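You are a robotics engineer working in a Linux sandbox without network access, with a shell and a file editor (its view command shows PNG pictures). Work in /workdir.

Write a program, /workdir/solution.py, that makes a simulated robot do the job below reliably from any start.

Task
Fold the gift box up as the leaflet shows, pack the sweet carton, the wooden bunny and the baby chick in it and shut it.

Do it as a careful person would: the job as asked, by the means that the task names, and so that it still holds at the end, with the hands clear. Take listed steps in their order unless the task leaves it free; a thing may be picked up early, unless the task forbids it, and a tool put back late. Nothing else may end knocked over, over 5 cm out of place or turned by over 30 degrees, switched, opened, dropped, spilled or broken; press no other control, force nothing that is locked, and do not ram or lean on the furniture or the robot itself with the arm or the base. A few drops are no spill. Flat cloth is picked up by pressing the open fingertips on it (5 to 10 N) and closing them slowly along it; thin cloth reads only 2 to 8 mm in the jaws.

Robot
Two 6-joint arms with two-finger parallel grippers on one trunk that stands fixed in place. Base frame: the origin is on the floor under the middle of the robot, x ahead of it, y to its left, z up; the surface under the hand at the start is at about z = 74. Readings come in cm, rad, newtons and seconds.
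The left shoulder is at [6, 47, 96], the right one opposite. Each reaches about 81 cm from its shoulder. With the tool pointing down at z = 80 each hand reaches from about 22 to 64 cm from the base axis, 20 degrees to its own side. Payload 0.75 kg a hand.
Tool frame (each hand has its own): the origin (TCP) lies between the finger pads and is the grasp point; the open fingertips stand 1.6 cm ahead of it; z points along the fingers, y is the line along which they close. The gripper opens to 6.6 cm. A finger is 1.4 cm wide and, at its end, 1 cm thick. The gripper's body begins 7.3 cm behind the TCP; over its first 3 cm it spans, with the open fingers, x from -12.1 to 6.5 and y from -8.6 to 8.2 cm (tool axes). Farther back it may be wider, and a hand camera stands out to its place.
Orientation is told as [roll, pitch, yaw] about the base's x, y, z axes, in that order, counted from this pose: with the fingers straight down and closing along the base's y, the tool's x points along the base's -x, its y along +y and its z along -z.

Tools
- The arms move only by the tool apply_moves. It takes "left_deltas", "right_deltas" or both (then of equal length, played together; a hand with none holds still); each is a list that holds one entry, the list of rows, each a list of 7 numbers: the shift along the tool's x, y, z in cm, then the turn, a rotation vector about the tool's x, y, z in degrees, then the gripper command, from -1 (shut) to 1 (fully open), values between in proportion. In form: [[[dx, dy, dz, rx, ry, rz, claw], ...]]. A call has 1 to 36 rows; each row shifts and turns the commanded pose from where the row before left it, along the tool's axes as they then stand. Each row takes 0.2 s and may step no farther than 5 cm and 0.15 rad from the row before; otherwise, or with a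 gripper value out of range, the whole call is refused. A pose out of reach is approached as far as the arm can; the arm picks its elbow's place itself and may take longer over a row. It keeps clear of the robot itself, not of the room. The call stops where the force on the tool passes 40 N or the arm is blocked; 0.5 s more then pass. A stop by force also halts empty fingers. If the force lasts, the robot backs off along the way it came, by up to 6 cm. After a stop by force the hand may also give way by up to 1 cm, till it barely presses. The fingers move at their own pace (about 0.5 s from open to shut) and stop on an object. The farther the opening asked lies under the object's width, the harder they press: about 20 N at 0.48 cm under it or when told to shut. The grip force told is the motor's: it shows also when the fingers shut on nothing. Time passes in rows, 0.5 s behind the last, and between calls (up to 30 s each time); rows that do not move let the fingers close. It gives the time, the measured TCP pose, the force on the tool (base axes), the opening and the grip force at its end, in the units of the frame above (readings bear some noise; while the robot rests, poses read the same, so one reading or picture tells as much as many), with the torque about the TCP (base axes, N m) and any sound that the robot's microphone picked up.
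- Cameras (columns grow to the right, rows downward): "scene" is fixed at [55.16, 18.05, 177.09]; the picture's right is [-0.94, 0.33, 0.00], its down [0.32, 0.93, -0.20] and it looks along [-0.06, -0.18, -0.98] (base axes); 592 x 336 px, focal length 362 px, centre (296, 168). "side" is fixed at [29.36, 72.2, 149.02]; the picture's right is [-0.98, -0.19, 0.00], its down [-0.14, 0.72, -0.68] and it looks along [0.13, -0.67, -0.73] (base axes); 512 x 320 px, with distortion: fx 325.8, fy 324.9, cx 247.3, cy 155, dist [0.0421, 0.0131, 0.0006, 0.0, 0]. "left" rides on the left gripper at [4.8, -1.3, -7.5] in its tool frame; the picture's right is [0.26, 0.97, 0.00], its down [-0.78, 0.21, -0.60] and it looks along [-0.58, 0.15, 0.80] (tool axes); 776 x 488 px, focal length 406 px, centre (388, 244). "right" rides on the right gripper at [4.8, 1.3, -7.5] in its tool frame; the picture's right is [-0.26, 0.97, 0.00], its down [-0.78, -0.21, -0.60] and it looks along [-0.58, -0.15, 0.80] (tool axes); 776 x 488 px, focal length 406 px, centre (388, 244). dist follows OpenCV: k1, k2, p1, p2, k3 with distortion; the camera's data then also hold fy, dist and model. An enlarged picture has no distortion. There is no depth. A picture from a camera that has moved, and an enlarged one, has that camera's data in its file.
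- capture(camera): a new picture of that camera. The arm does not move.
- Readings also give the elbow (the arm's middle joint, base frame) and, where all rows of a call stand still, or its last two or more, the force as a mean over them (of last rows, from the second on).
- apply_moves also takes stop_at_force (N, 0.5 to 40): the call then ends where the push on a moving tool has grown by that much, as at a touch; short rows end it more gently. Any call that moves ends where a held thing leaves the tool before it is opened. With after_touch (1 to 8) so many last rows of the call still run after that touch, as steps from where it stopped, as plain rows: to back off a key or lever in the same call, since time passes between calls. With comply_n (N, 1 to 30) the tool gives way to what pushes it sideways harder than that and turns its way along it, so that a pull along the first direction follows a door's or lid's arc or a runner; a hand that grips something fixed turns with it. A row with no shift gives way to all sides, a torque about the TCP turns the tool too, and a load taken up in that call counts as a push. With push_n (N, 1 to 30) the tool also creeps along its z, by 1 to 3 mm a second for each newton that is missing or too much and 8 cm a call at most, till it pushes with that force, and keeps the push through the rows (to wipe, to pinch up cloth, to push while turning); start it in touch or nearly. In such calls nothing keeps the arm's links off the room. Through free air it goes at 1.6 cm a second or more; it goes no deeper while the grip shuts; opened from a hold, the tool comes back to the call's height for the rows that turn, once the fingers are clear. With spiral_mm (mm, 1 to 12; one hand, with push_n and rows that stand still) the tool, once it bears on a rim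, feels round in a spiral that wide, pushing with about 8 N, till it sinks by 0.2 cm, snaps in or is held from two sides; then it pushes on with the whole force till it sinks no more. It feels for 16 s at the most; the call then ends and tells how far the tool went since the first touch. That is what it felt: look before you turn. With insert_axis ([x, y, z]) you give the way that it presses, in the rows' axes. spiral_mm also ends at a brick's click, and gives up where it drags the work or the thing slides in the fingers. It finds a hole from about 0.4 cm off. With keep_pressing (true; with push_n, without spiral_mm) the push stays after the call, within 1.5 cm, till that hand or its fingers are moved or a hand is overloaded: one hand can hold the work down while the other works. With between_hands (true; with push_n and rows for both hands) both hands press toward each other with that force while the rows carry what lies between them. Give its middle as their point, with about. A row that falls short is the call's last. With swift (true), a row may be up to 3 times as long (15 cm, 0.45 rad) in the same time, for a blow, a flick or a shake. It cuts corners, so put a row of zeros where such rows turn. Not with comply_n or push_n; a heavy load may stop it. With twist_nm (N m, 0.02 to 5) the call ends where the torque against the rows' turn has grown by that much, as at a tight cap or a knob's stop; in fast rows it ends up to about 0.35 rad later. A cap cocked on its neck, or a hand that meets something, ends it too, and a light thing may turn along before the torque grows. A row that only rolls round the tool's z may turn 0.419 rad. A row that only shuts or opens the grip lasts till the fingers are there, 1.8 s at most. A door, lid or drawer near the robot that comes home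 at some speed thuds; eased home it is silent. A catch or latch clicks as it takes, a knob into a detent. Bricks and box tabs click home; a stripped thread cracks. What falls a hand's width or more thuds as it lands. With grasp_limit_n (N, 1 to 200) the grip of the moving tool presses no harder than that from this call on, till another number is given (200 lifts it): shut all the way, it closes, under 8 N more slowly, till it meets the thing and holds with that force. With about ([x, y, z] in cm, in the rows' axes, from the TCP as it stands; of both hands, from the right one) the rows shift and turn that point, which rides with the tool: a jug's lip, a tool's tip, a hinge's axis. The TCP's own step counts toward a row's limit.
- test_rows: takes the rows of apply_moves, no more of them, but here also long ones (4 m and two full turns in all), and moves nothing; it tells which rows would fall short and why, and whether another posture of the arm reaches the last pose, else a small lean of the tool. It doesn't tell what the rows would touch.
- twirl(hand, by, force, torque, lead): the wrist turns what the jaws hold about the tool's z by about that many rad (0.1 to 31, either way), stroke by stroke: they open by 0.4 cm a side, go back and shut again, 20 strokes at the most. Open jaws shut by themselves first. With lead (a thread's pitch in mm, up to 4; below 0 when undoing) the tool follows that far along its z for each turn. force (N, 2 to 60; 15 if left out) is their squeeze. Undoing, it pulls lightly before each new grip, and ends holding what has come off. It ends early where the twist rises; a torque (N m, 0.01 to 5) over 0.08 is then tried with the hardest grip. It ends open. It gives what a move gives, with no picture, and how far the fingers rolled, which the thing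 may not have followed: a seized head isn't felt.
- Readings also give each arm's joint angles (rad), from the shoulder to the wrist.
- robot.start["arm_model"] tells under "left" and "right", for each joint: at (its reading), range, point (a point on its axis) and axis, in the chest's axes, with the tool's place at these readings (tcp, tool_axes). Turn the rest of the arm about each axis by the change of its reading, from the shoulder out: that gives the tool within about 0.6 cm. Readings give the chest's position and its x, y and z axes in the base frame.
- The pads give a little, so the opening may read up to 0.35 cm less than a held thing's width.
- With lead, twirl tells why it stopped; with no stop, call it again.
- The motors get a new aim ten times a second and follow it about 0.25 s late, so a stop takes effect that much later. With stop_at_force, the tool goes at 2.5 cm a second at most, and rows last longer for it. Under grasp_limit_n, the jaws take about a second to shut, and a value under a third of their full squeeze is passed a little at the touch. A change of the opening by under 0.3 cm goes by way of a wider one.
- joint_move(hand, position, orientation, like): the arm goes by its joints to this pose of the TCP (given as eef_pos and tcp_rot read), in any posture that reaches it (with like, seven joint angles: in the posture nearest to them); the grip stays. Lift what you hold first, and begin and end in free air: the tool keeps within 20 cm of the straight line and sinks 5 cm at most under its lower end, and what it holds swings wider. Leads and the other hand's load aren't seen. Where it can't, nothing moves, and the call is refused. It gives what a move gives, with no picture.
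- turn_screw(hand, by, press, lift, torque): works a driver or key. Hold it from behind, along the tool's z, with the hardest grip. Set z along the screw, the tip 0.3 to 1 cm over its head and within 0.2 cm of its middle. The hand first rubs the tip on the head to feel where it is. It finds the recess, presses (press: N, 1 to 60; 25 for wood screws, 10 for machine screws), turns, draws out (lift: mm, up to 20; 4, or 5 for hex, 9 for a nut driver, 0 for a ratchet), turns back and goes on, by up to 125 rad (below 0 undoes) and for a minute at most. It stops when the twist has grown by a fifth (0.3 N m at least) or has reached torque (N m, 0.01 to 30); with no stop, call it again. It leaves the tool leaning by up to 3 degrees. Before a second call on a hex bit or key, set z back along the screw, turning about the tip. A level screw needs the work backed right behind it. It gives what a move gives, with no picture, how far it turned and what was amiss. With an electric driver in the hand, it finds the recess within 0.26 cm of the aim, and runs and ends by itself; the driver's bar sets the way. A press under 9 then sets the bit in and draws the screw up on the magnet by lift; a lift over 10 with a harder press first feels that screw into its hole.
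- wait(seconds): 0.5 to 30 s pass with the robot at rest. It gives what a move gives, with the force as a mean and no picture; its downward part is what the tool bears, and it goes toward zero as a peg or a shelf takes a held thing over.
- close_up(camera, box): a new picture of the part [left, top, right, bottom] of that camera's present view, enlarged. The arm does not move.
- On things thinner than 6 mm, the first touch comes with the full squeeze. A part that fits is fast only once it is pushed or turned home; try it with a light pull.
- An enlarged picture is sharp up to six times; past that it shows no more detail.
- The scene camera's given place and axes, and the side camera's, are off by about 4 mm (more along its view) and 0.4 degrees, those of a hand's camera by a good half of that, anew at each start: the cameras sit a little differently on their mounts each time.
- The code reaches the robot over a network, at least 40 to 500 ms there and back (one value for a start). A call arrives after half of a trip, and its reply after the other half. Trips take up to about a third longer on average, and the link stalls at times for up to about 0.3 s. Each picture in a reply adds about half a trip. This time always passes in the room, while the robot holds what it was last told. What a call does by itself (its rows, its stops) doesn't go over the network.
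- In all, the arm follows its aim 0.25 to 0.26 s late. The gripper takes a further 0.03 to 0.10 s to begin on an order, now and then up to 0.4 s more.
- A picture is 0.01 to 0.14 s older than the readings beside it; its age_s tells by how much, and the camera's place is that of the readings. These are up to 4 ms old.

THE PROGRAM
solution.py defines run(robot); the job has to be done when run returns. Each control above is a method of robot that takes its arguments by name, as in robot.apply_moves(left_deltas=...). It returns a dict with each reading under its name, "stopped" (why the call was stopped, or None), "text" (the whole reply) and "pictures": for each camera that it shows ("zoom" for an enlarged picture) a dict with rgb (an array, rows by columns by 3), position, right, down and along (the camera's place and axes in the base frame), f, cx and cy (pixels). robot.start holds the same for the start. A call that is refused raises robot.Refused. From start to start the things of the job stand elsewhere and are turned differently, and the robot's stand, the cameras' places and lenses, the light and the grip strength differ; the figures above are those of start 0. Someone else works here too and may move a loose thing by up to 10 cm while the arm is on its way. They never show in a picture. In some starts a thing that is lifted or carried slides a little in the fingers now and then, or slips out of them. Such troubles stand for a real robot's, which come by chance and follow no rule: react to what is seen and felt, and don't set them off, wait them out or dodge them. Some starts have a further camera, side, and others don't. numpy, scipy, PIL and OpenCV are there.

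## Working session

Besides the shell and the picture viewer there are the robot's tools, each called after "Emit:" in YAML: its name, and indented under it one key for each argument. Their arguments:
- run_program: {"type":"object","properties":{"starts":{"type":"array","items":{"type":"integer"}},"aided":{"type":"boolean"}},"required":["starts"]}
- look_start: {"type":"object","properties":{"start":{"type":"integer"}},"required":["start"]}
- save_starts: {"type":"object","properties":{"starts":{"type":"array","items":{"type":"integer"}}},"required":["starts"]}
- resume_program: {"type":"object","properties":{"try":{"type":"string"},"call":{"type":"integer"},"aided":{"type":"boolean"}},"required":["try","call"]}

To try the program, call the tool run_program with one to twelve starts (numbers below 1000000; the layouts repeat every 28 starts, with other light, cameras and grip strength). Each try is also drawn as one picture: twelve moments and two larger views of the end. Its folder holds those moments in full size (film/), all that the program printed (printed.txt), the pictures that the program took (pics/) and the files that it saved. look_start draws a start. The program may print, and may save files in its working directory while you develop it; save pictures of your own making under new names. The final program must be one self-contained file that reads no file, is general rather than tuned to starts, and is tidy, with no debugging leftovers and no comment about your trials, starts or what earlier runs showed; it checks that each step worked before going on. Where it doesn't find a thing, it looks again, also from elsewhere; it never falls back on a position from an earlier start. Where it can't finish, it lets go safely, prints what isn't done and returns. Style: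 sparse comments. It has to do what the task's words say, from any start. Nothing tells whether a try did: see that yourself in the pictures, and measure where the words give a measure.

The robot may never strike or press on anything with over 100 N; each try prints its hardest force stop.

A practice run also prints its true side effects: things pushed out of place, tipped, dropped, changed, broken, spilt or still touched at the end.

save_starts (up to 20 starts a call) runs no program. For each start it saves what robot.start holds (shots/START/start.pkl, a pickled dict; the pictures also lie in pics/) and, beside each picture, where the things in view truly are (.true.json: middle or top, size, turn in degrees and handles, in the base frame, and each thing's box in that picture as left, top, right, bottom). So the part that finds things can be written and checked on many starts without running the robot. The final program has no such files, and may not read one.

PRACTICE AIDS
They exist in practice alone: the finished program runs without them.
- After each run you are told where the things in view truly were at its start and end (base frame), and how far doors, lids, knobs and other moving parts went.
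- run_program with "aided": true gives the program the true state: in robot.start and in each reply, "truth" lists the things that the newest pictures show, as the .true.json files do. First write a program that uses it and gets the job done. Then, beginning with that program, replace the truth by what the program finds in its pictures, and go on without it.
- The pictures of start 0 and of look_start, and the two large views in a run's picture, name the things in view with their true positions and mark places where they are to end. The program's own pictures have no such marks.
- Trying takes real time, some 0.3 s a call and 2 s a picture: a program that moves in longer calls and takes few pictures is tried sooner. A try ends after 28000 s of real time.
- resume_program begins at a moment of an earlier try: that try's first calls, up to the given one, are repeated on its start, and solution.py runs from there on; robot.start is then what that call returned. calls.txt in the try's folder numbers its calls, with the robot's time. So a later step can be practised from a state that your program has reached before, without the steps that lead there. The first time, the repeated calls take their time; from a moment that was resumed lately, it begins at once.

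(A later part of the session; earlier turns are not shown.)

```bash
cd /workdir && cat m_core.py m_box.py m_room.py
```

```text
import math
import re
from collections import Counter
from functools import cache, lru_cache

import cv2
import numpy as np
from scipy.ndimage import map_coordinates
from scipy.optimize import least_squares
from scipy.spatial.transform import Rotation

TABLE = 74.0
HANDS = ("left", "right")
TIP = 1.6  # fingertips ahead of the TCP
X, Y, Z = np.eye(3)
DOWN = np.diag([-1.0, 1.0, -1.0])
JOINTS = [0, 1, 3, 4, 5, 6]
LAG = np.array([4.8, 2.8, 8.8, 3.6, 2.3, 5.6]) / 1000  # joint friction, as the angle by which a joint trails
LAG_LOADED = np.array([0.0, 1.4, 0.0, 0.0, 0.0, 0.0]) / 1000  # this and the next two: rad for each N m
GIVE = np.array([12.0, 3.5, 5.0, 40.0, 9.0, 40.0]) / 1000
SAG = np.array([0.0, 2.9, 2.0, 10.0, 8.0, 0.0]) / 1000


class Failed(Exception):
    pass


def unit(v):
    v = np.asarray(v, float)
    return v / np.linalg.norm(v, axis=-1, keepdims=True)


def rot(v):
    return cv2.Rodrigues(np.asarray(v, float))[0]


def turn(axis, degrees):
    return rot(np.asarray(axis, float) * np.radians(degrees))


def rotvec(R):
    return Rotation.from_matrix(R).as_rotvec()


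def from_rpy(rpy):
    return Rotation.from_euler("xyz", rpy).as_matrix() @ DOWN


def cross(a, b):
    return np.array([a[1] * b[2] - a[2] * b[1], a[2] * b[0] - a[0] * b[2], a[0] * b[1] - a[1] * b[0]])


def tool_axes(along, closing):
    z = along / math.hypot(*along)
    x = cross(closing, z)
    x = x / math.hypot(*x)
    return np.array([x, cross(z, x), z]).T


class Arm:
    """Kinematics of one arm. True poses are those of the fingertips, with the joints' offsets added."""

    def __init__(self, name, start):
        m = start["arm_model"][name]
        chest = np.array([0.0, 0.0, round(start["chest position"][2], 1)])
        self.name = name
        self.at = np.array(m["at"])[JOINTS]
        self.points = np.array(m["point"])[JOINTS] + chest
        self.axes = unit(np.array(m["axis"])[JOINTS])
        self.limits = np.array(m["range"])[JOINTS]
        self.R = Rotation.from_matrix(np.array(m["tool_axes"]).T).as_matrix()
        self.tip = np.array(m["tcp"]) + chest + TIP * self.R[:, 2]
        self.offset = np.zeros(6)
        self.measure()
        self.grip = 1.0
        self.read(start)
        self.reset()
        self.sent, self.lessons = (self.raw[0] + [0.15, 0.05, 0.9], DOWN), 0
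        cam = start["pictures"][name]
        axes = self.raw[1].T @ np.column_stack([cam["right"], cam["down"], cam["along"]])
        self.told_mount = np.array([4.8, -1.3 if name == "left" else 1.3, -7.5 - TIP]), Rotation.from_matrix(axes).as_matrix()
        self.mount = self.told_mount

    def measure(self):
        tip, _, P, A = self.chain(np.zeros(6))
        self.shoulder, self.sense = P[1], np.sign(A[0, 2])
        self.upper, self.fore, self.hand = (np.linalg.norm(v) for v in (P[2] - P[1], P[4] - P[2], tip - P[4]))
        self.crook = math.atan2(*(P[2] - P[1])[::2])

    def read(self, r):
        n = self.name
        R = from_rpy(r[n + "_tcp_rot"])
        self.raw = (np.array(r[n + "_eef_pos"]) + TIP * R[:, 2], R)
        self.q = self.ik(*self.raw, np.array(r[n + "_joint angles"])[JOINTS])[0]
        self.gap = r[n + "_finger_gap"]
        self.force = np.array(r[n + "_force"])

    def reset(self):
        self.sent = self.raw
        self.lead = np.zeros(6)
        self.q_goal = self.q.copy()
        self.push = np.zeros(3)

    def learn(self):
        """Corrects the reckoning of the commanded pose by where a move through free air has left the arm."""
        self.lessons += 1
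        miss = np.clip(self.pose[0] - self.goal[0], -0.5, 0.5)
        self.sent = (self.sent[0] + miss * max(1 / (self.lessons + 1), 0.15), self.sent[1])

    def slack(self, q, force):
        """How far each joint trails its command, and how far it gives way under the arm's weight and that force."""
        p, _, P, A = self.chain(q)
        masses = np.array([(P[1] + P[2]) / 2, (P[2] + P[4]) / 2, 0.6 * P[4] + 0.4 * p])
        borne = np.array([7.8, 6.9, 8.8]) * (np.arange(6)[:, None] <= [1, 2, 4])
        lever = borne @ masses - borne.sum(1)[:, None] * P
        weight = (lever[:, 0] * A[:, 1] - lever[:, 1] * A[:, 0]) / 100
        return LAG + LAG_LOADED * np.abs(weight), SAG * weight - GIVE * (np.cross(A, p - P) @ force) / 100

    def chain(self, q):
        R, t, P, A = np.eye(3), np.zeros(3), np.empty((6, 3)), np.empty((6, 3))
        for i in range(6):
            P[i], A[i] = R @ self.points[i] + t, R @ self.axes[i]
            R = R @ rot(self.axes[i] * (q[i] - self.at[i]))
            t = P[i] - R @ self.points[i]
        return R @ self.tip + t, R @ self.R, P, A

    def fk(self, q):
        return self.chain(q)[:2]

    def ik(self, p, R, q):
        q = np.array(q, float)
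        for _ in range(25):
            p0, R0, P, A = self.chain(q)
            e = np.r_[p - p0, 20 * cv2.Rodrigues(R @ R0.T)[0].ravel()]
            if np.abs(e).max() < 2e-3:
                break
            J = np.vstack([np.cross(A, p0 - P).T, 20 * A.T])
            d = J.T @ np.linalg.solve(J @ J.T + 0.05 * np.eye(6), e)
            q = np.clip(q + d * min(1.0, 0.4 / np.abs(d).max()), *self.limits.T)
        return q, np.abs(e).max()

    def posture(self, p, R):
        """Joint angles for this pose with the elbow up and the wrist bent down, how far it is out of reach, and the elbow."""
        x, y, z = p - self.hand * R[:, 2] - self.shoulder
        r, heading, a, b = math.hypot(x, y), math.atan2(y, x), self.upper, self.fore
        bend = math.acos(min(max((r * r + z * z - a * a - b * b) / (2 * a * b), -1), 1))
        rise = math.atan2(r, z) - math.atan2(b * math.sin(bend), a + b * math.cos(bend))
        ch, sh, c, s = math.cos(heading), math.sin(heading), math.cos(rise + bend), math.sin(rise + bend)
        W = np.array([[ch * c, sh * c, -s], [-sh, ch, 0], [ch * s, sh * s, c]]) @ R
        q = np.array([self.sense * heading, rise - self.crook, bend + self.crook, self.sense * math.atan2(W[1, 2], W[0, 2]),
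                      math.acos(min(W[2, 2], 1)), self.sense * math.atan2(W[2, 1], -W[2, 0])])
        elbow = self.shoulder + a * np.array([ch * math.sin(rise), sh * math.sin(rise), math.cos(rise)])
        return q, max(math.hypot(r, z) - a - b, 0), elbow

    @property
    def pose(self):
        return self.fk(self.q + self.offset)

    @property
    def goal(self):
        return self.fk(self.q_goal + self.offset)

    def camera(self, q=None):
        p, R = self.fk((self.q if q is None else q) + self.offset)
        return p + R @ self.mount[0], R @ self.mount[1]
from m_core import *

# ---------------------------------------------------------------- the box
# Box frame: origin under the middle of the floor, x toward the lid, y to the left; z = 0 is the card's mid-plane.
CARD = 0.2
LONG, WIDE, HIGH = 9.07, 5.35, 6.0
LID_AT, TUCK_AT, EAR_AT, WING_AT, TOP_AT, INNER_AT = 11.35, 21.83, 8.85, 8.27, 15.07, 15.57


def mirrored(half):
    return half + [(x, -y) for x, y in half[::-1]]


def box_panels():
    """name: (parent, point on the crease, its axis, outline in the flat blank)"""
    panels = {
        "floor": (None, (0, 0), Z, mirrored([(WIDE, LONG), (-WIDE, LONG)])),
        "front": ("floor", (-WIDE, 0), Y, mirrored([(-10.24, 0.2), (-10.55, 0.8), (-11.33, 1.1), (-11.33, EAR_AT), (-WIDE, EAR_AT)])),
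        "back": ("floor", (WIDE, 0), -Y, mirrored([(LID_AT, EAR_AT), (WIDE, EAR_AT)])),
        "lid": ("back", (LID_AT, 0), -Y, mirrored([(TUCK_AT, WING_AT), (LID_AT, WING_AT)])),
        "tuck": ("lid", (TUCK_AT, 0), -Y, mirrored([(27.26, 5.62), (27.1, 6.48), (26.62, 7.18), (25.92, 7.66), (25.06, 7.84), (TUCK_AT, 7.84)])),
    }
    ear = [(11.17, EAR_AT), (11.0, 11.32), (9.57, 13.78), (5.97, 13.78), (5.58, 13.42), (5.58, EAR_AT)]
    wing = [(21.34, WING_AT), (19.49, 13.44), (15.94, 13.44), (14.63, 12.55), (13.51, 11.65), (12.62, 10.76), (12.03, 9.87), (11.7, 9.0), (11.58, WING_AT)]
    sides = [
        ("front ear", "front", EAR_AT, [(-x, y) for x, y in ear]),
        ("back ear", "back", EAR_AT, ear),
        ("wing", "lid", WING_AT, wing),
        ("outer", "floor", LONG, [(5.44, LONG), (5.44, TOP_AT), (-5.44, TOP_AT), (-5.44, LONG)]),
        ("top", "outer", TOP_AT, [(5.1, TOP_AT), (5.1, INNER_AT), (-5.1, INNER_AT), (-5.1, TOP_AT)]),
        ("inner", "top", INNER_AT, [(5.1, INNER_AT), (4.85, 21.38), (3.9, 21.38), (3.7, 21.58), (1.95, 21.58), (1.75, 21.38), (-1.75, 21.38),
                                    (-1.95, 21.58), (-3.7, 21.58), (-3.9, 21.38), (-4.85, 21.38), (-5.1, INNER_AT)]),
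    ]
    for side, s in zip(HANDS, (1, -1)):
        for name, parent, at, outline in sides:
            parent = parent if parent in panels else f"{side} {parent}"
            panels[f"{side} {name}"] = (parent, (0, s * at), s * X, [(x, s * y) for x, y in outline])
    return panels


PANELS = box_panels()
NAMES = list(PANELS)
INDEX = {name: i for i, name in enumerate(NAMES)}
GRID = 20  # cells a cm in the map of the flat blank


def flat_map():
    labels = np.full((44 * GRID, 48 * GRID), -1, np.int32)
    for i, (_, _, _, outline) in enumerate(PANELS.values()):
        corners = ((np.array(outline) + [14, 24]) * GRID - 0.5)[:, ::-1]
        cv2.fillPoly(labels, [np.round(corners * 16).astype(np.int32)], i, shift=4)
    return labels


LABELS = flat_map()


def label_at(x, y):
    i = np.clip(((x + 14) * GRID).astype(int), 0, LABELS.shape[0] - 1)
    j = np.clip(((y + 24) * GRID).astype(int), 0, LABELS.shape[1] - 1)
    return LABELS[i, j]


def edge_samples(step=0.45):
    """Points along the panels' edges: panel, place, direction and outward normal, in the flat blank."""
    out = []
    for i, (_, _, _, outline) in enumerate(PANELS.values()):
        poly = np.c_[outline, np.zeros(len(outline))]
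        sign = np.sign(np.cross(poly, np.roll(poly, -1, 0))[:, 2].sum())
        for a, b in zip(poly, np.roll(poly, -1, 0)):
            length = np.linalg.norm(b - a)
            n = int((length - 0.4) / step)
            for s in 0.2 + (np.arange(n) + 0.5) / max(n, 1) * (length - 0.4):
                t = (b - a) / length
                out.append((i, a + s * t, t, sign * np.cross(t, Z)))
    return [np.array(column) for column in zip(*out)]


EDGE_PANEL, EDGE_AT, EDGE_ALONG, EDGE_OUT = edge_samples()


class Box:
    """state: x, y, yaw, then the fold of each crease; angles in degrees."""

    def __init__(self, state):
        self.state = np.array(state, float)
        n = len(NAMES)
        self.R, self.t = np.empty((n, 3, 3)), np.empty((n, 3))
        self.R[0], self.t[0] = turn(Z, state[2]), [state[0], state[1], TABLE + CARD / 2]
        for i in range(1, n):
            parent, at, axis, _ = PANELS[NAMES[i]]
            k, at = INDEX[parent], np.array([*at, 0.0])
            self.R[i] = self.R[k] @ turn(axis, state[2 + i])
            self.t[i] = self.t[k] + (self.R[k] - self.R[i]) @ at

    def __getitem__(self, name):
        return self.state[2 + INDEX[name]]

    def over(self, side):
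        """How far a side's inner wall is rolled over its outer wall."""
        return self[f"{side} top"] + self[f"{side} inner"]

    def placed(self, place):
        return Box(np.r_[place, self.state[3:]])

    def folded(self, folds):
        state = self.state.copy()
        for name, angle in folds.items():
            state[2 + INDEX[name]] = angle
        return box_of(tuple(state))

    def point(self, p, panel="floor"):
        i = INDEX[panel]
        return np.asarray(p, float) @ self.R[i].T + self.t[i]

    def vector(self, v, panel="floor"):
        return np.asarray(v, float) @ self.R[INDEX[panel]].T

    def local(self, p, panel="floor"):
        i = INDEX[panel]
        return (np.asarray(p, float) - self.t[i]) @ self.R[i]

    def edges(self, k, lift):
        R = self.R[EDGE_PANEL[k]]
        return np.einsum("nij,nj->ni", R, EDGE_AT[k]) + R[:, :, 2] * lift[:, None] + self.t[EDGE_PANEL[k]]

    def cast(self, origin, rays, panels=None):
        """The first panel that each ray meets (-1 for none) and how far along the ray it lies."""
        label, depth = np.full(len(rays), -1), np.full(len(rays), np.inf)
        for i in range(len(NAMES)) if panels is None else panels:
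            o, d = (origin - self.t[i]) @ self.R[i], rays @ self.R[i]
            s = np.clip(-o[2] / (d[:, 2] + 1e-12), -1e4, 1e4)
            hit = (label_at(o[0] + s * d[:, 0], o[1] + s * d[:, 1]) == i) & (s > 0) & (s < depth)
            label[hit], depth[hit] = i, s[hit]
        return label, depth


@lru_cache(500)
def box_of(state):
    return Box(state)


def flat_box(x, y, yaw):
    return Box(np.r_[x, y, yaw, np.zeros(len(NAMES) - 1)])
from m_box import *

# ---------------------------------------------------------------- clearance
PLATFORM_EDGE, PLATFORM_TOP = 17.0, 83.0


def gap_of(grip):
    return 3.3 * (grip + 1)


def grip_of(gap):
    return gap / 3.3 - 1


@cache
def hand_blocks(grip, loaded=False):
    """The gripper's half y > 0 as blocks in the frame of its fingertips: middles and half sizes. The first four are a finger."""
    g = gap_of(grip) / 2
    spans = [(-w, w, g, g + t, near, far) for w, t, near, far in [(0.7, 1.0, 0, 2.5), (1.5, 1.6, 2.5, 4.5), (2.6, 2.5, 4.5, 7), (3.0, 2.5, 7, 9)]]
    spans += [(-3, 3, -8.6, 8.6, 8.9, 12), (3, 6.5, -3, 3, 8.5, 11.5), (-12.3, -3, -2.8, 2.8, 10.5, 16), (-3.2, 3.2, -3.5, 3.5, 12, 24)]
    spans += [(-3.3, 3.3, -g, g, -0.5, 1.5)] * loaded
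    spans = np.array(spans, np.float32).reshape(-1, 3, 2) * np.float32([[1], [1], [-1]])
    return spans.mean(2), np.abs(spans[:, :, 1] - spans[:, :, 0]) / 2


@cache
def hand_points(grip):
    points = []
    for middle, half in zip(*hand_blocks(grip)):
        grid = np.stack(np.meshgrid(*[np.linspace(-1, 1, 2 + int(h)) for h in half]), -1).reshape(-1, 3)
        points.append(middle + grid[np.abs(grid).max(1) == 1] * half)
    points = np.concatenate(points)
    points = points[points[:, 1] >= 0]
    return np.r_[points, points * [1, -1, 1]]


def panel_points():
    x, y = (a.ravel() for a in np.meshgrid(np.arange(-10.5, 28, 1.5), np.arange(-21, 22, 1.5)))
    label = label_at(x, y)
    return np.r_[label[label >= 0], EDGE_PANEL[::2]], np.r_[np.c_[x, y, 0 * x][label >= 0], EDGE_AT[::2]]


SPOT_PANEL, SPOT_AT = panel_points()


def box_cloud(box, touched=()):
    """Points on the card, each with the first block of the hand that has to keep off it."""
    first = np.where(np.isin(SPOT_PANEL, [INDEX[name] for name in touched]), 3, 0)
    return np.c_[np.einsum("nij,nj->ni", box.R[SPOT_PANEL], SPOT_AT) + box.t[SPOT_PANEL], first].astype(np.float32)


def arm_cloud(arm, p, R, grip):
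    elbow, wrist = arm.posture(p, R)[2], p - arm.hand * R[:, 2]
    ring = 3.2 * np.array([(np.cos(a), np.sin(a), 0) for a in np.arange(8) * np.pi / 4]) @ tool_axes(wrist - elbow, Z + 0.01 * X).T
    points = np.r_[hand_points(grip) @ R.T + p, (np.linspace(elbow, wrist, 12)[:, None] + ring).reshape(-1, 3)]
    return np.c_[points, np.zeros(len(points))].astype(np.float32)


def off_platform(p, R, grip):
    out = hand_points(grip) @ R.T + p - [PLATFORM_EDGE, 0, PLATFORM_TOP]
    return np.maximum(out[:, 0], out[:, 2]).min()


def leeway(arm, p, R, grip, force=(0, 0, 0)):
    """How readily the robot takes the command for this pose, which it keeps off its platform by its own readings; on the scale of a clearance."""
    q = arm.posture(p, R)[0] - arm.offset
    return 2 * off_platform(*arm.fk(q - (arm.slack(q, force)[1] if np.any(force) else 0)), grip) - 0.4


def clearance(arm, p, R, grip, cloud, elbow, loaded=False):
    """How near the hand and the forearm come to these points and the platform, and the hand behind its tips to the table."""
    middle, half = hand_blocks(grip, loaded)
    local = np.float32(R.T) @ cloud[:, :3].T - np.float32(R.T @ p)[:, None]
    x, y, z = local
    close = x * x + y * y + (z + 11) ** 2 < 280
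    d = np.abs(np.array([x[close], np.abs(y[close]), z[close]]) - middle[:, :, None]) - half[:, :, None]
    d = np.sqrt((np.maximum(d, 0) ** 2).sum(1)) + np.minimum(d.max(1), 0)
    near = d[np.arange(len(d))[:, None] >= cloud[close, 3]].min(initial=5.0)
    low = p + (middle * [1, 0, 1]) @ R.T - (half + middle * Y) @ np.abs(R.T)
    near = min(near, low[1:, 2].min() - TABLE)
    if (np.maximum(low[:, 0] - PLATFORM_EDGE, low[:, 2] - PLATFORM_TOP) < 2.5).any():
        near = min(near, off_platform(p, R, grip), leeway(arm, p, R, grip))
    link = np.float32(R.T @ (elbow - p) + arm.hand * Z)
    z = z + np.float32(arm.hand)
    t = np.clip((x * link[0] + y * link[1] + z * link[2]) / (link @ link), 0, 1)
    return float(min(near, np.sqrt(((x - t * link[0]) ** 2 + (y - t * link[1]) ** 2 + (z - t * link[2]) ** 2).min(initial=1e4)) - 4.0))
```

```bash
cd /workdir && cat m_motion.py m_plan.py m_job.py
```

```text
from m_room import *
from m_vision import *

# ---------------------------------------------------------------- motion
OTHER = {"left": "right", "right": "left"}
SIDE = {"left": 1, "right": -1}


def way(p=None, R=None, grip=None, push=(0, 0, 0), speed=None):
    """A waypoint: the fingertips' place, the tool's axes, the grip, the force that the tool is to exert, and cm/s."""
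    return p, R, grip, np.asarray(push, float), speed


def ease(arm, q, miss):
    """How far a posture is from the joints' limits, a stretched elbow and a straight wrist, on the scale of a clearance."""
    inside = np.minimum(q - arm.limits[:, 0], arm.limits[:, 1] - q).min()
    return min(8 * inside - 1.2, 40 * inside - 2.5, 8 * (q[2] - 0.35), 10 * abs(q[4]) - 2) - 2 * miss


class Motion:
    def __init__(self, robot):
        self.robot = robot
        self.arms = {h: Arm(h, robot.start) for h in HANDS}
        self.reply = robot.start
        self.box = None
        self.carrying = False
        self.trail = {h: [] for h in HANDS}
        self.clicks = 0
        self.things = np.zeros((0, 4), np.float32)

    def call(self, name, **args):
        r = self.reply = getattr(self.robot, name)(**args)
        if "left_eef_pos" in r:
            for arm in self.arms.values():
                arm.read(r)
        self.clicks += r["text"].count("click")
        return r

    def steps(self, arm, points, start=None):
        """Cuts waypoints into one step (true joint angles, grip, force) for each row."""
        q, grip, push = start or (arm.q_goal + arm.offset, arm.grip, arm.push)
        a = (*arm.fk(q), grip, push, 15)
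        out = []
        for w in points:
            b = [old if new is None else new for old, new in zip(a, way(*w))]
            v = rotvec(b[1] @ a[1].T)
            n = max(1, int(np.ceil(max(np.linalg.norm(b[0] - a[0]) / (0.2 * b[4]), np.linalg.norm(v) / 0.1, np.linalg.norm(b[3] - a[3]) / 9) - 1e-3)))
            for t in np.arange(1, n + 1) / n:
                q, miss = arm.ik(a[0] + (b[0] - a[0]) * t, rot(v * t) @ a[1], q)
                if miss > 0.05:
                    raise Failed(f"the {arm.name} hand can't reach {np.round(b[0], 1)}")
                out.append((q, a[2] + (b[2] - a[2]) * t, a[3] + (b[3] - a[3]) * t))
            a = b
        return out

    def rows(self, arm, steps):
        rows, states = [], []
        q0, (p0, R0), lead, jaws = arm.q_goal, arm.sent, arm.lead, arm.grip
        for q, grip, push in steps:
            q = q - arm.offset
            lag, sag = arm.slack(q, push)
            lead = np.clip(lead + 5 * (q - q0), -lag, lag)
            p, R = arm.fk(q + lead - sag)
            shift, v = R0.T @ (p - TIP * R[:, 2] - p0) + TIP * Z, rotvec(R0.T @ R)
            shift, v = shift / max(1, np.linalg.norm(shift) / 4.95), v / max(1, np.linalg.norm(v) / 0.148)
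            R = R0 @ rot(v)
            p = p0 + R0 @ (shift - TIP * Z) + TIP * R[:, 2]
            if abs(grip - jaws) > 0.1 or abs(grip) > 0.999:
                jaws = float(np.clip(grip, -1, 1))
            rows.append([*map(float, shift), *map(float, np.degrees(v)), jaws])
            q0, p0, R0 = q, p, R
            states.append((q, lead, (p, R), jaws, push))
        return rows, states

    def play(self, plans, **args):
        """Runs steps, the same number for each hand. Card that springs from a finger does not end the move."""
        while n := min(36, *map(len, plans.values())):
            held = {h: (arm.q_goal + arm.offset, arm.grip, arm.push) for h, arm in self.arms.items() if arm.push.any()}
            parts = {h: self.rows(self.arms[h], steps[:n]) for h, steps in plans.items()}
            r = self.call("apply_moves", **{h + "_deltas": [rows] for h, (rows, _) in parts.items()}, **args)
            if row := re.search(r"row (\d+)", r["stopped"] or ""):
                n = min(n, max(int(row[1]), 1))
            for h, (_, states) in parts.items():
                arm = self.arms[h]
                arm.q_goal, arm.lead, arm.sent, arm.grip, arm.push = states[n - 1]
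                self.trail[h] += plans[h][:n]
            short = [h for h in plans if f"{h} hand out of reach" in r["text"]]
            for h in HANDS if r["stopped"] else short:
                self.arms[h].reset()
            if short:
                raise Failed(f"the {short[0]} hand fell short")
            if r["stopped"] and (self.carrying or "left the tool" not in r["stopped"]):
                raise Failed(r["stopped"])
            plans = {h: steps[n - bool(r["stopped"]):] for h, steps in plans.items()}
            if r["stopped"]:
                plans = {h: [step] * min(map(len, plans.values())) for h, step in held.items()} | plans

    def move(self, h, *points, **args):
        self.play({h: self.steps(self.arms[h], points)}, **args)

    def wait(self, seconds):
        self.call("wait", seconds=seconds)

    def back_out(self, h):
        """Takes a hand back along the way that it has come since it left free air."""
        trail = [(q, grip, np.zeros(3)) for q, grip, _ in self.trail[h][::-1]]
        self.play({h: trail}, grasp_limit_n=200)
        self.trail[h] = []

    def obstacles(self, h):
        other = self.arms[OTHER[h]]
        return np.concatenate([self.things, arm_cloud(other, *other.goal, other.grip)] + ([box_cloud(self.box)] if self.box else []))

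    def swing(self, arm, q0, q1, grip):
        """Steps from one posture to another, by the joints."""
        t = np.linspace(0, 1, 30)
        poses = [arm.fk(q0 + (q1 - q0) * s) for s in t]
        cost = np.cumsum([0] + [max(np.linalg.norm(b[0] - a[0]) / 4.0, np.linalg.norm(rotvec(b[1] @ a[1].T)) / 0.12, np.abs(q1 - q0).max() / 29 / 0.2)
                                for a, b in zip(poses, poses[1:])]) + 1e-6 * t
        marks = np.r_[np.linspace(0, cost[-1], 2 + int(cost[-1]))[1:-1], np.maximum(cost[-1] - np.array([0.35, 0.08]), cost[-1] * 0.6), cost[-1]]
        return [(q0 + (q1 - q0) * s, grip, np.zeros(3)) for s in np.interp(np.sort(marks), cost, t)]

    def route(self, h, p, R, grip, load=0):
        """Steps through free air to that pose, by the first of some detours that keeps clear of everything."""
        arm = self.arms[h]
        cloud = self.obstacles(h)
        q0, (q1, miss) = arm.q_goal + arm.offset, arm.ik(p, R, arm.posture(p, R)[0])
        if miss > 0.02:
            raise Failed(f"the {h} hand can't reach {np.round(p, 1)}")

        def room_at(q):
            tip, axes, P, _ = arm.chain(q)
            return min(clearance(arm, tip, axes, grip_of(load) if load else grip, cloud, P[2], load > 0), tip[2] - TABLE), tip

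        ends = [(q0, *arm.fk(q0)), (q1, p, R)]
        room = [min(room_at(q)[0], 2.0) - 0.1 for q, _, _ in ends]
        rng = np.random.default_rng(0)
        # a detour leads from either end back along the tool, to the hand's own side, up and toward the robot
        detours = [(0, 0, 0, 0), (0, 0, 6, 0), (6, 0, 0, 0), (5, 0, 8, 0), (10, 0, 0, 0), (0, 10, 6, 0), (3, 12, 5, 4), (5, 0, 16, 0), (6, 14, 12, 0), (6, 22, 16, 0)]
        detours = [np.array([d, d]) for d in detours]
        best = (-np.inf, None, None)
        for i in range(70):
            detour = detours[i] if i < len(detours) else best[2] + rng.normal(size=(2, 4)) * [3, 6, 4, 3] * (rng.random((2, 4)) < 0.5)
            vias = [arm.ik(e - back * A[:, 2] + [-near, SIDE[h] * aside, up], A, q)[0] for (q, e, A), (back, aside, up, near) in zip(ends, detour) if i]
            path = [q0, *vias, q1]
            legs = [self.swing(arm, a, b, grip) for a, b in zip(path, path[1:])]
            steps = [s for leg in legs[:-1] for s in leg[:-3] + leg[-1:]] + legs[-1]
            margin = np.inf
            for q, _, _ in steps:
                near, tip = room_at(q)
                need = min(2.0, *(r + 0.25 * np.linalg.norm(tip - e[1]) for r, e in zip(room, ends)))
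                margin = min(margin, near - need)
                if margin < best[0]:
                    break
            if margin > best[0]:
                best = (margin, steps, detour)
            if best[0] > -0.02 * i:
                break
        if best[0] < -1.2:
            raise Failed(f"the {h} hand has no free way to {np.round(p, 1)}")
        return best[1]

    def travel(self, h, p, R, grip=None, load=0):
        arm = self.arms[h]
        if grip is not None and grip < arm.grip:
            self.play({h: [(arm.q_goal + arm.offset, grip, np.zeros(3))]})
        steps = self.route(h, p, R, arm.grip if grip is None else grip, load)
        self.trail[h] = []
        self.play({h: steps})
        self.trail[h] = steps[-1:]
        arm.learn()

    def settle(self, h, within=0.15):
        arm = self.arms[h]
        for _ in range(3):
            if np.linalg.norm(arm.pose[0] - arm.goal[0]) < within:
                break
            q, arm.q_goal = arm.q_goal + arm.offset, arm.q.copy()
            self.play({h: [(q, arm.grip, np.zeros(3))]})
            arm.learn()
from m_cal import *

# ---------------------------------------------------------------- choosing stances


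def polar(angle):
    return np.cos(np.radians(angle)), np.sin(np.radians(angle))


def bear(R, n, gap=0.0):
    """How far the fingertips reach from their middle in that direction."""
    return 0.7 * abs(R[:, 0] @ n) + (1.0 + gap / 2) * abs(R[:, 1] @ n)


class Options:
    """A family of ways to do something: plan(*numbers) for numbers around the seeds."""

    def __init__(self, plan, seeds, spread):
        self.plan, self.seeds, self.spread = plan, np.array(seeds, float), np.array(spread, float)


class Hold(Options):
    """Ways to hold the box while the other hand works: by a pinch or a touch, and with a force downward."""

    def __init__(self, kind, plan, seeds, spread, force, pinch=False):
        super().__init__(plan, seeds, spread)
        self.kind, self.force, self.pinch = kind, force, pinch


class Step(Options):
    """Ways for a hand to do a piece of work: act(*numbers) does it and gives the creases that it has worked on, with their likely folds."""

    def __init__(self, h, plan, seeds, spread, act, hold=None):
        super().__init__(plan, seeds, spread)
        self.h, self.act, self.hold = h, act, hold


class Planner(Eyes):
    def at(self, h, x, y, z):
        """A place by the box, with y toward that hand's side and z from the table."""
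        return self.box.point([x, SIDE[h] * y, z - CARD / 2])

    def along(self, h, x, y, z):
        return self.box.vector([x, SIDE[h] * y, z])

    def stance(self, h, ahead, out, camera):
        """Tool axes that lean toward the lid and to the hand's own side, its camera turned inward from the lid; degrees."""
        z = -unit(self.along(h, np.tan(np.radians(ahead)), np.tan(np.radians(out)), 1))
        c, s = polar(camera)
        return tool_axes(z, cross(self.along(h, c, -s, 0), z))

    def rooms(self, h, stages, held, clouds):
        """The room that the hand has at each stage, and the other hand where it holds the box meanwhile.

        A stage is a waypoint, the box as it then stands and the panels that the fingers may touch."""
        def cloud(box, touched):
            key = (box.state.tobytes(), touched)
            if key not in clouds:
                clouds[key] = np.r_[self.things, box_cloud(box, touched)]
            return clouds[key]

        arm, other = self.arms[h], self.arms[OTHER[h]]
        rest = (*other.goal, other.grip)
        if held:
            rest, borne = held[0][:3], held[1]
            q, miss, bent = other.posture(*rest[:2])
            yield min(ease(other, q, miss), leeway(other, *held[0][:4]))
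        beside, before = arm_cloud(other, *rest), None
        for stage in stages:
            if stage is None:
                before = None
                continue
            point, box, touched = stage
            q, miss, elbow = arm.posture(*point[:2])
            yield ease(arm, q, miss) if before is None or np.abs(q - before).max() < 2.5 else -2
            yield clearance(arm, *point[:3], np.r_[cloud(box, touched), beside], elbow)
            before = q
            if held:
                yield clearance(other, *rest, cloud(box, borne), bent)

    def choose(self, work, hold=None, tries=250):
        """The room that the best numbers found for a step and for the other hand's hold leave, and these numbers."""
        h, n, clouds, rng = work.h, len(work.spread), {}, np.random.default_rng(0)
        seeds = [np.r_[a, b] for a in work.seeds for b in (hold.seeds if hold else [[]])]
        spread = np.r_[work.spread, hold.spread if hold else []]

        def worth(option, floor=-np.inf):
            total = 0.0
            for room in self.rooms(h, work.plan(*option[:n]), hold and hold.plan(*option[n:]), clouds):
                total -= max(1.2 - room, 0) ** 2
                if total < floor:
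                    break
            return total

        best = (-np.inf,)
        for score, k in sorted(((worth(seed), k) for k, seed in enumerate(seeds)), reverse=True)[:3]:
            step = np.zeros(len(spread))
            for i in range(tries):
                if score + 0.03 * step @ step > -0.15:
                    break
                trial = step + rng.normal(size=len(step)) * (rng.random(len(step)) < 3 / len(step)) * (0.8, 0.25)[i % 2]
                cost = 0.03 * trial @ trial
                if (value := worth(seeds[k] + trial * spread, score + cost) - cost) > score:
                    step, score = trial, value
            if score > best[0]:
                best = (score, seeds[k] + step * spread)
            if best[0] > -1:
                break
        option = best[1]
        room = min(self.rooms(h, work.plan(*option[:n]), hold and hold.plan(*option[n:]), clouds))
        return room, option[:n], option[n:]
from m_task import *

# ---------------------------------------------------------------- the job
FLOOR = [(x, y) for x in (-5.5, 0, 5.5, 10) for y in (-9, -4.5, 0, 4.5, 9)]
LEFT_FLAP, RIGHT_FLAP = ([(x, s * y) for x in (-5.5, 0, 5.5) for y in (13, 17, 21.5)] for s in (1, -1))
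# for each stage of the work: the ranges of x, y, yaw and distance from the right shoulder in which the arms do well, and the table that it needs
PLACES = {
    "front wall": ([(41.5, 43.5), (7, 15), (-12, 2), (0, 69)], FLOOR + LEFT_FLAP + RIGHT_FLAP + [(-13.3, 3.5), (-13.3, -3.5)] + [(-11, y) for y in (-12, -6, 0, 6, 12)]),
    "right side": ([(33, 42), (6, 14), (-5, 10), (0, 67)], FLOOR + LEFT_FLAP + RIGHT_FLAP + [(0, -23.8)]),
    "rest": ([(33, 38), (-1, 8), (8, 16), (0, 58.5)], FLOOR + LEFT_FLAP + [(0, 23.8)] + [(x, -13) for x in (-4, 2, 8)]),
}


class Job(Folder):
    def __init__(self, robot):
        super().__init__(robot)
        self.held = None
        self.tries = Counter()
        self.clicked = Counter()
        self.packed = False

    def better_place(self, stage):
        """Where the box had better stand for a stage of the work, or None if it stands well enough."""
        (ranges, spots), now = map(np.array, PLACES[stage]), self.box.state[:3]
        places = np.r_[[now], np.stack(np.meshgrid(np.arange(26, 48, 0.5), np.arange(-6, 25), np.arange(-20, 25, 4)), -1).reshape(-1, 3)]
        figures = np.c_[places, np.linalg.norm(places[:, :2] - self.arms["right"].shoulder[:2], axis=1)]
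        cost = (((figures - np.clip(figures, *ranges.T)) / [1.5, 3, 10, 2.5]) ** 2).sum(1) + 0.002 * (((places - now) / [1, 1, 3]) ** 2).sum(1)
        c, s = polar(places[:, 2:])
        x, y = places[:, :1] + c * spots[:, 0] - s * spots[:, 1], places[:, 1:2] + s * spots[:, 0] + c * spots[:, 1]
        free = map_coordinates(self.free, [(x - TABLE_X[0, 0]) / CELL, (y - TABLE_Y[0, 0]) / CELL], order=1)
        for gift in self.gifts.values():
            if not self.inside(gift):
                free = np.minimum(free, np.hypot(x - gift.foot[0], y - gift.foot[1]) - 4)
        cost += 8 * (np.maximum(1.1 - free, 0) ** 2).sum(1) + 0.2 * np.maximum(2.5 - free.min(1), 0)
        return places[cost.argmin()] if cost[0] > cost.min() + 0.7 else None

    def take_hold(self, g, hold, grasp):
        p, R, grip, *_ = hold.plan(*grasp)[0]
        back = -5 * R[:, 2] if hold.pinch else 1.2 * Z
        self.travel(g, p + back, R, grip)
        self.confirm()
        self.move(g, way(p, speed=5), *[way(grip=-1)] * (4 * hold.pinch), way(push=-hold.force / 2 * Z), way(push=-hold.force * Z))
        self.held = g, hold.kind, [way(), *[way(grip=grip)] * (3 * hold.pinch), way(p + back, speed=6)]

    def let_go(self):
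        if self.held:
            (g, _, release), self.held = self.held, None
            self.move(g, *release)
            self.watch(g)

    def perform(self, hands, make):
        """Does a step with the hand that has room for it, the other one holding the box meanwhile. make(hand) gives the step."""
        if self.held and OTHER[self.held[0]] in hands:
            step = make(OTHER[self.held[0]])
            if step.hold and step.hold.kind == self.held[1]:
                room, option, _ = self.choose(step)
                if room > 0.1:
                    return step.act(*option)
        self.let_go()
        choices = []
        for step in map(make, hands):
            if not step.hold:
                self.rest(OTHER[step.h])
            choices.append((*self.choose(step, step.hold), step))
            if choices[-1][0] > 0.25:
                break
        room, option, grasp, step = max(choices, key=lambda choice: choice[0])
        if room < -1:
            raise Failed("there is no room to work")
        if step.hold:
            self.watch(step.h)
            self.take_hold(OTHER[step.h], step.hold, grasp)
            self.look()
            step = make(step.h)
            step.seeds = option[None]
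            option = self.choose(step)[1]
        else:
            self.rest(OTHER[step.h])
        return step.act(*option)

    def wanting(self, name, wish, least):
        return self.box[name] < (wish if self.tries[f"fold the {name}"] < 2 else least)

    def overfold(self, name, first):
        """How far to push a crease so that it springs back to square."""
        return min(self.bent[name] + (89 - self.box[name]) / 0.6, 168) if name in self.bent else first

    def moving(self, stage):
        place = self.better_place(stage) if self.tries[f"move the box for the {stage}"] < 2 else None
        return place is not None and (f"move the box for the {stage}", HANDS, lambda h: self.carry(h, place))

    def walls(self):
        box = self.box
        if box["back"] < 9:
            return "lift the back wall", HANDS, self.lift_back
        if box["back"] < 62:
            return "raise the back wall", HANDS, lambda h: self.bend_back(h, 88 if box["back"] < 40 else 138)
        if box["front"] < 30:
            return self.moving("front wall") or ("lift the front wall", HANDS, self.lift_front)
        if box["front"] < 70 and self.wanting("back", 85, 70):
            return "fold the back", HANDS, lambda h: self.bend_back(h, self.overfold("back", 150))
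        if self.wanting("front", 76, 68):
            return "fold the front", HANDS, lambda h: self.bend_front(h, self.overfold("front", 147))
        if all(box[f"{h} outer"] < 8 and box.over(h) < 12 for h in HANDS) and (move := self.moving("right side")):
            return move
        for side in HANDS:
            for wall, angle in (("back", 148), ("front", 152)):
                if self.wanting(name := f"{side} {wall} ear", 78, 65):
                    return f"fold the {name}", [side], lambda h: self.fold_ear(h, wall, self.overfold(name, angle))
        if abs(box["back"] - 88) > 5.5 and self.tries["square the back wall"] < 2:
            return "square the back wall", ["right"], self.square_back

    def sides(self):
        box = self.box
        for h in HANDS[::-1]:
            if box[f"{h} outer"] < 25 and box.over(h) < 15:
                return (h == "left" and self.moving("rest")) or (f"lift the {h} side", [h], self.lift_side)
            if box[f"{h} outer"] < 25:
                return f"raise the {h} side", [h], self.raise_side
            if box[f"{h} outer"] < 80 or box.over(h) < 155:
                return f"roll the {h} side in", [h], self.roll_side
            if self.clicked[h] < 2 and self.tries[f"click the {h} side home"] < 2:
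                return f"click the {h} side home", [h], self.click_side

    def packing(self):
        if self.packed:
            return None
        self.let_go()
        for h in HANDS:
            self.rest(h)
        self.find_gifts()
        for name in GIFTS:
            if name not in self.gifts:
                raise Failed(f"the {name} is not to be seen")
            if not self.inside(self.gifts[name]):
                self.note({}, but=name)
                return self.moving("rest") or (f"pack the {name}", HANDS[::-1], lambda h: self.pack(h, self.gifts[name]))
        self.packed = True

    def lid(self):
        box = self.box
        if box["back"] + box["lid"] < 125:
            for side in HANDS:
                if self.wanting(name := f"{side} wing", 88, 82):
                    return f"fold the {name}", [side], lambda h: self.fold_wing(h, self.overfold(name, 156))
            if self.wanting("tuck", 45, 30):
                return "fold the tuck", ["right"], lambda h: self.fold_tuck(h, 95)
        if box["back"] + box["lid"] < 172:
            return "shut the lid", ["right"], self.shut_lid

    def next_step(self):
        """What is to be done next: its name, the hands that can do it, and what makes the step for a hand."""
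        begun = any(self.box[f"{h} outer"] > 25 for h in HANDS)
        return (not begun and self.walls()) or self.sides() or self.packing() or self.lid()

    def get_clear(self):
        self.carrying = False
        for h in HANDS:
            if not self.held or self.held[0] != h:
                self.back_out(h)
        self.let_go()

    def work(self):
        while todo := self.next_step():
            name, hands, make = todo
            self.tries[name] += 1
            self.attempt = self.tries[name]
            if self.attempt > 5:
                raise Failed(f"could not {name}")
            clicks, folds = self.clicks, {}
            try:
                folds = self.perform(hands, make)
            except Failed:
                self.get_clear()
            self.clicked[hands[0]] += self.clicks - clicks
            for h in HANDS:
                if h not in self.parked and not (self.held and self.held[0] == h):
                    self.watch(h)
            self.look(folds)
        self.let_go()
```

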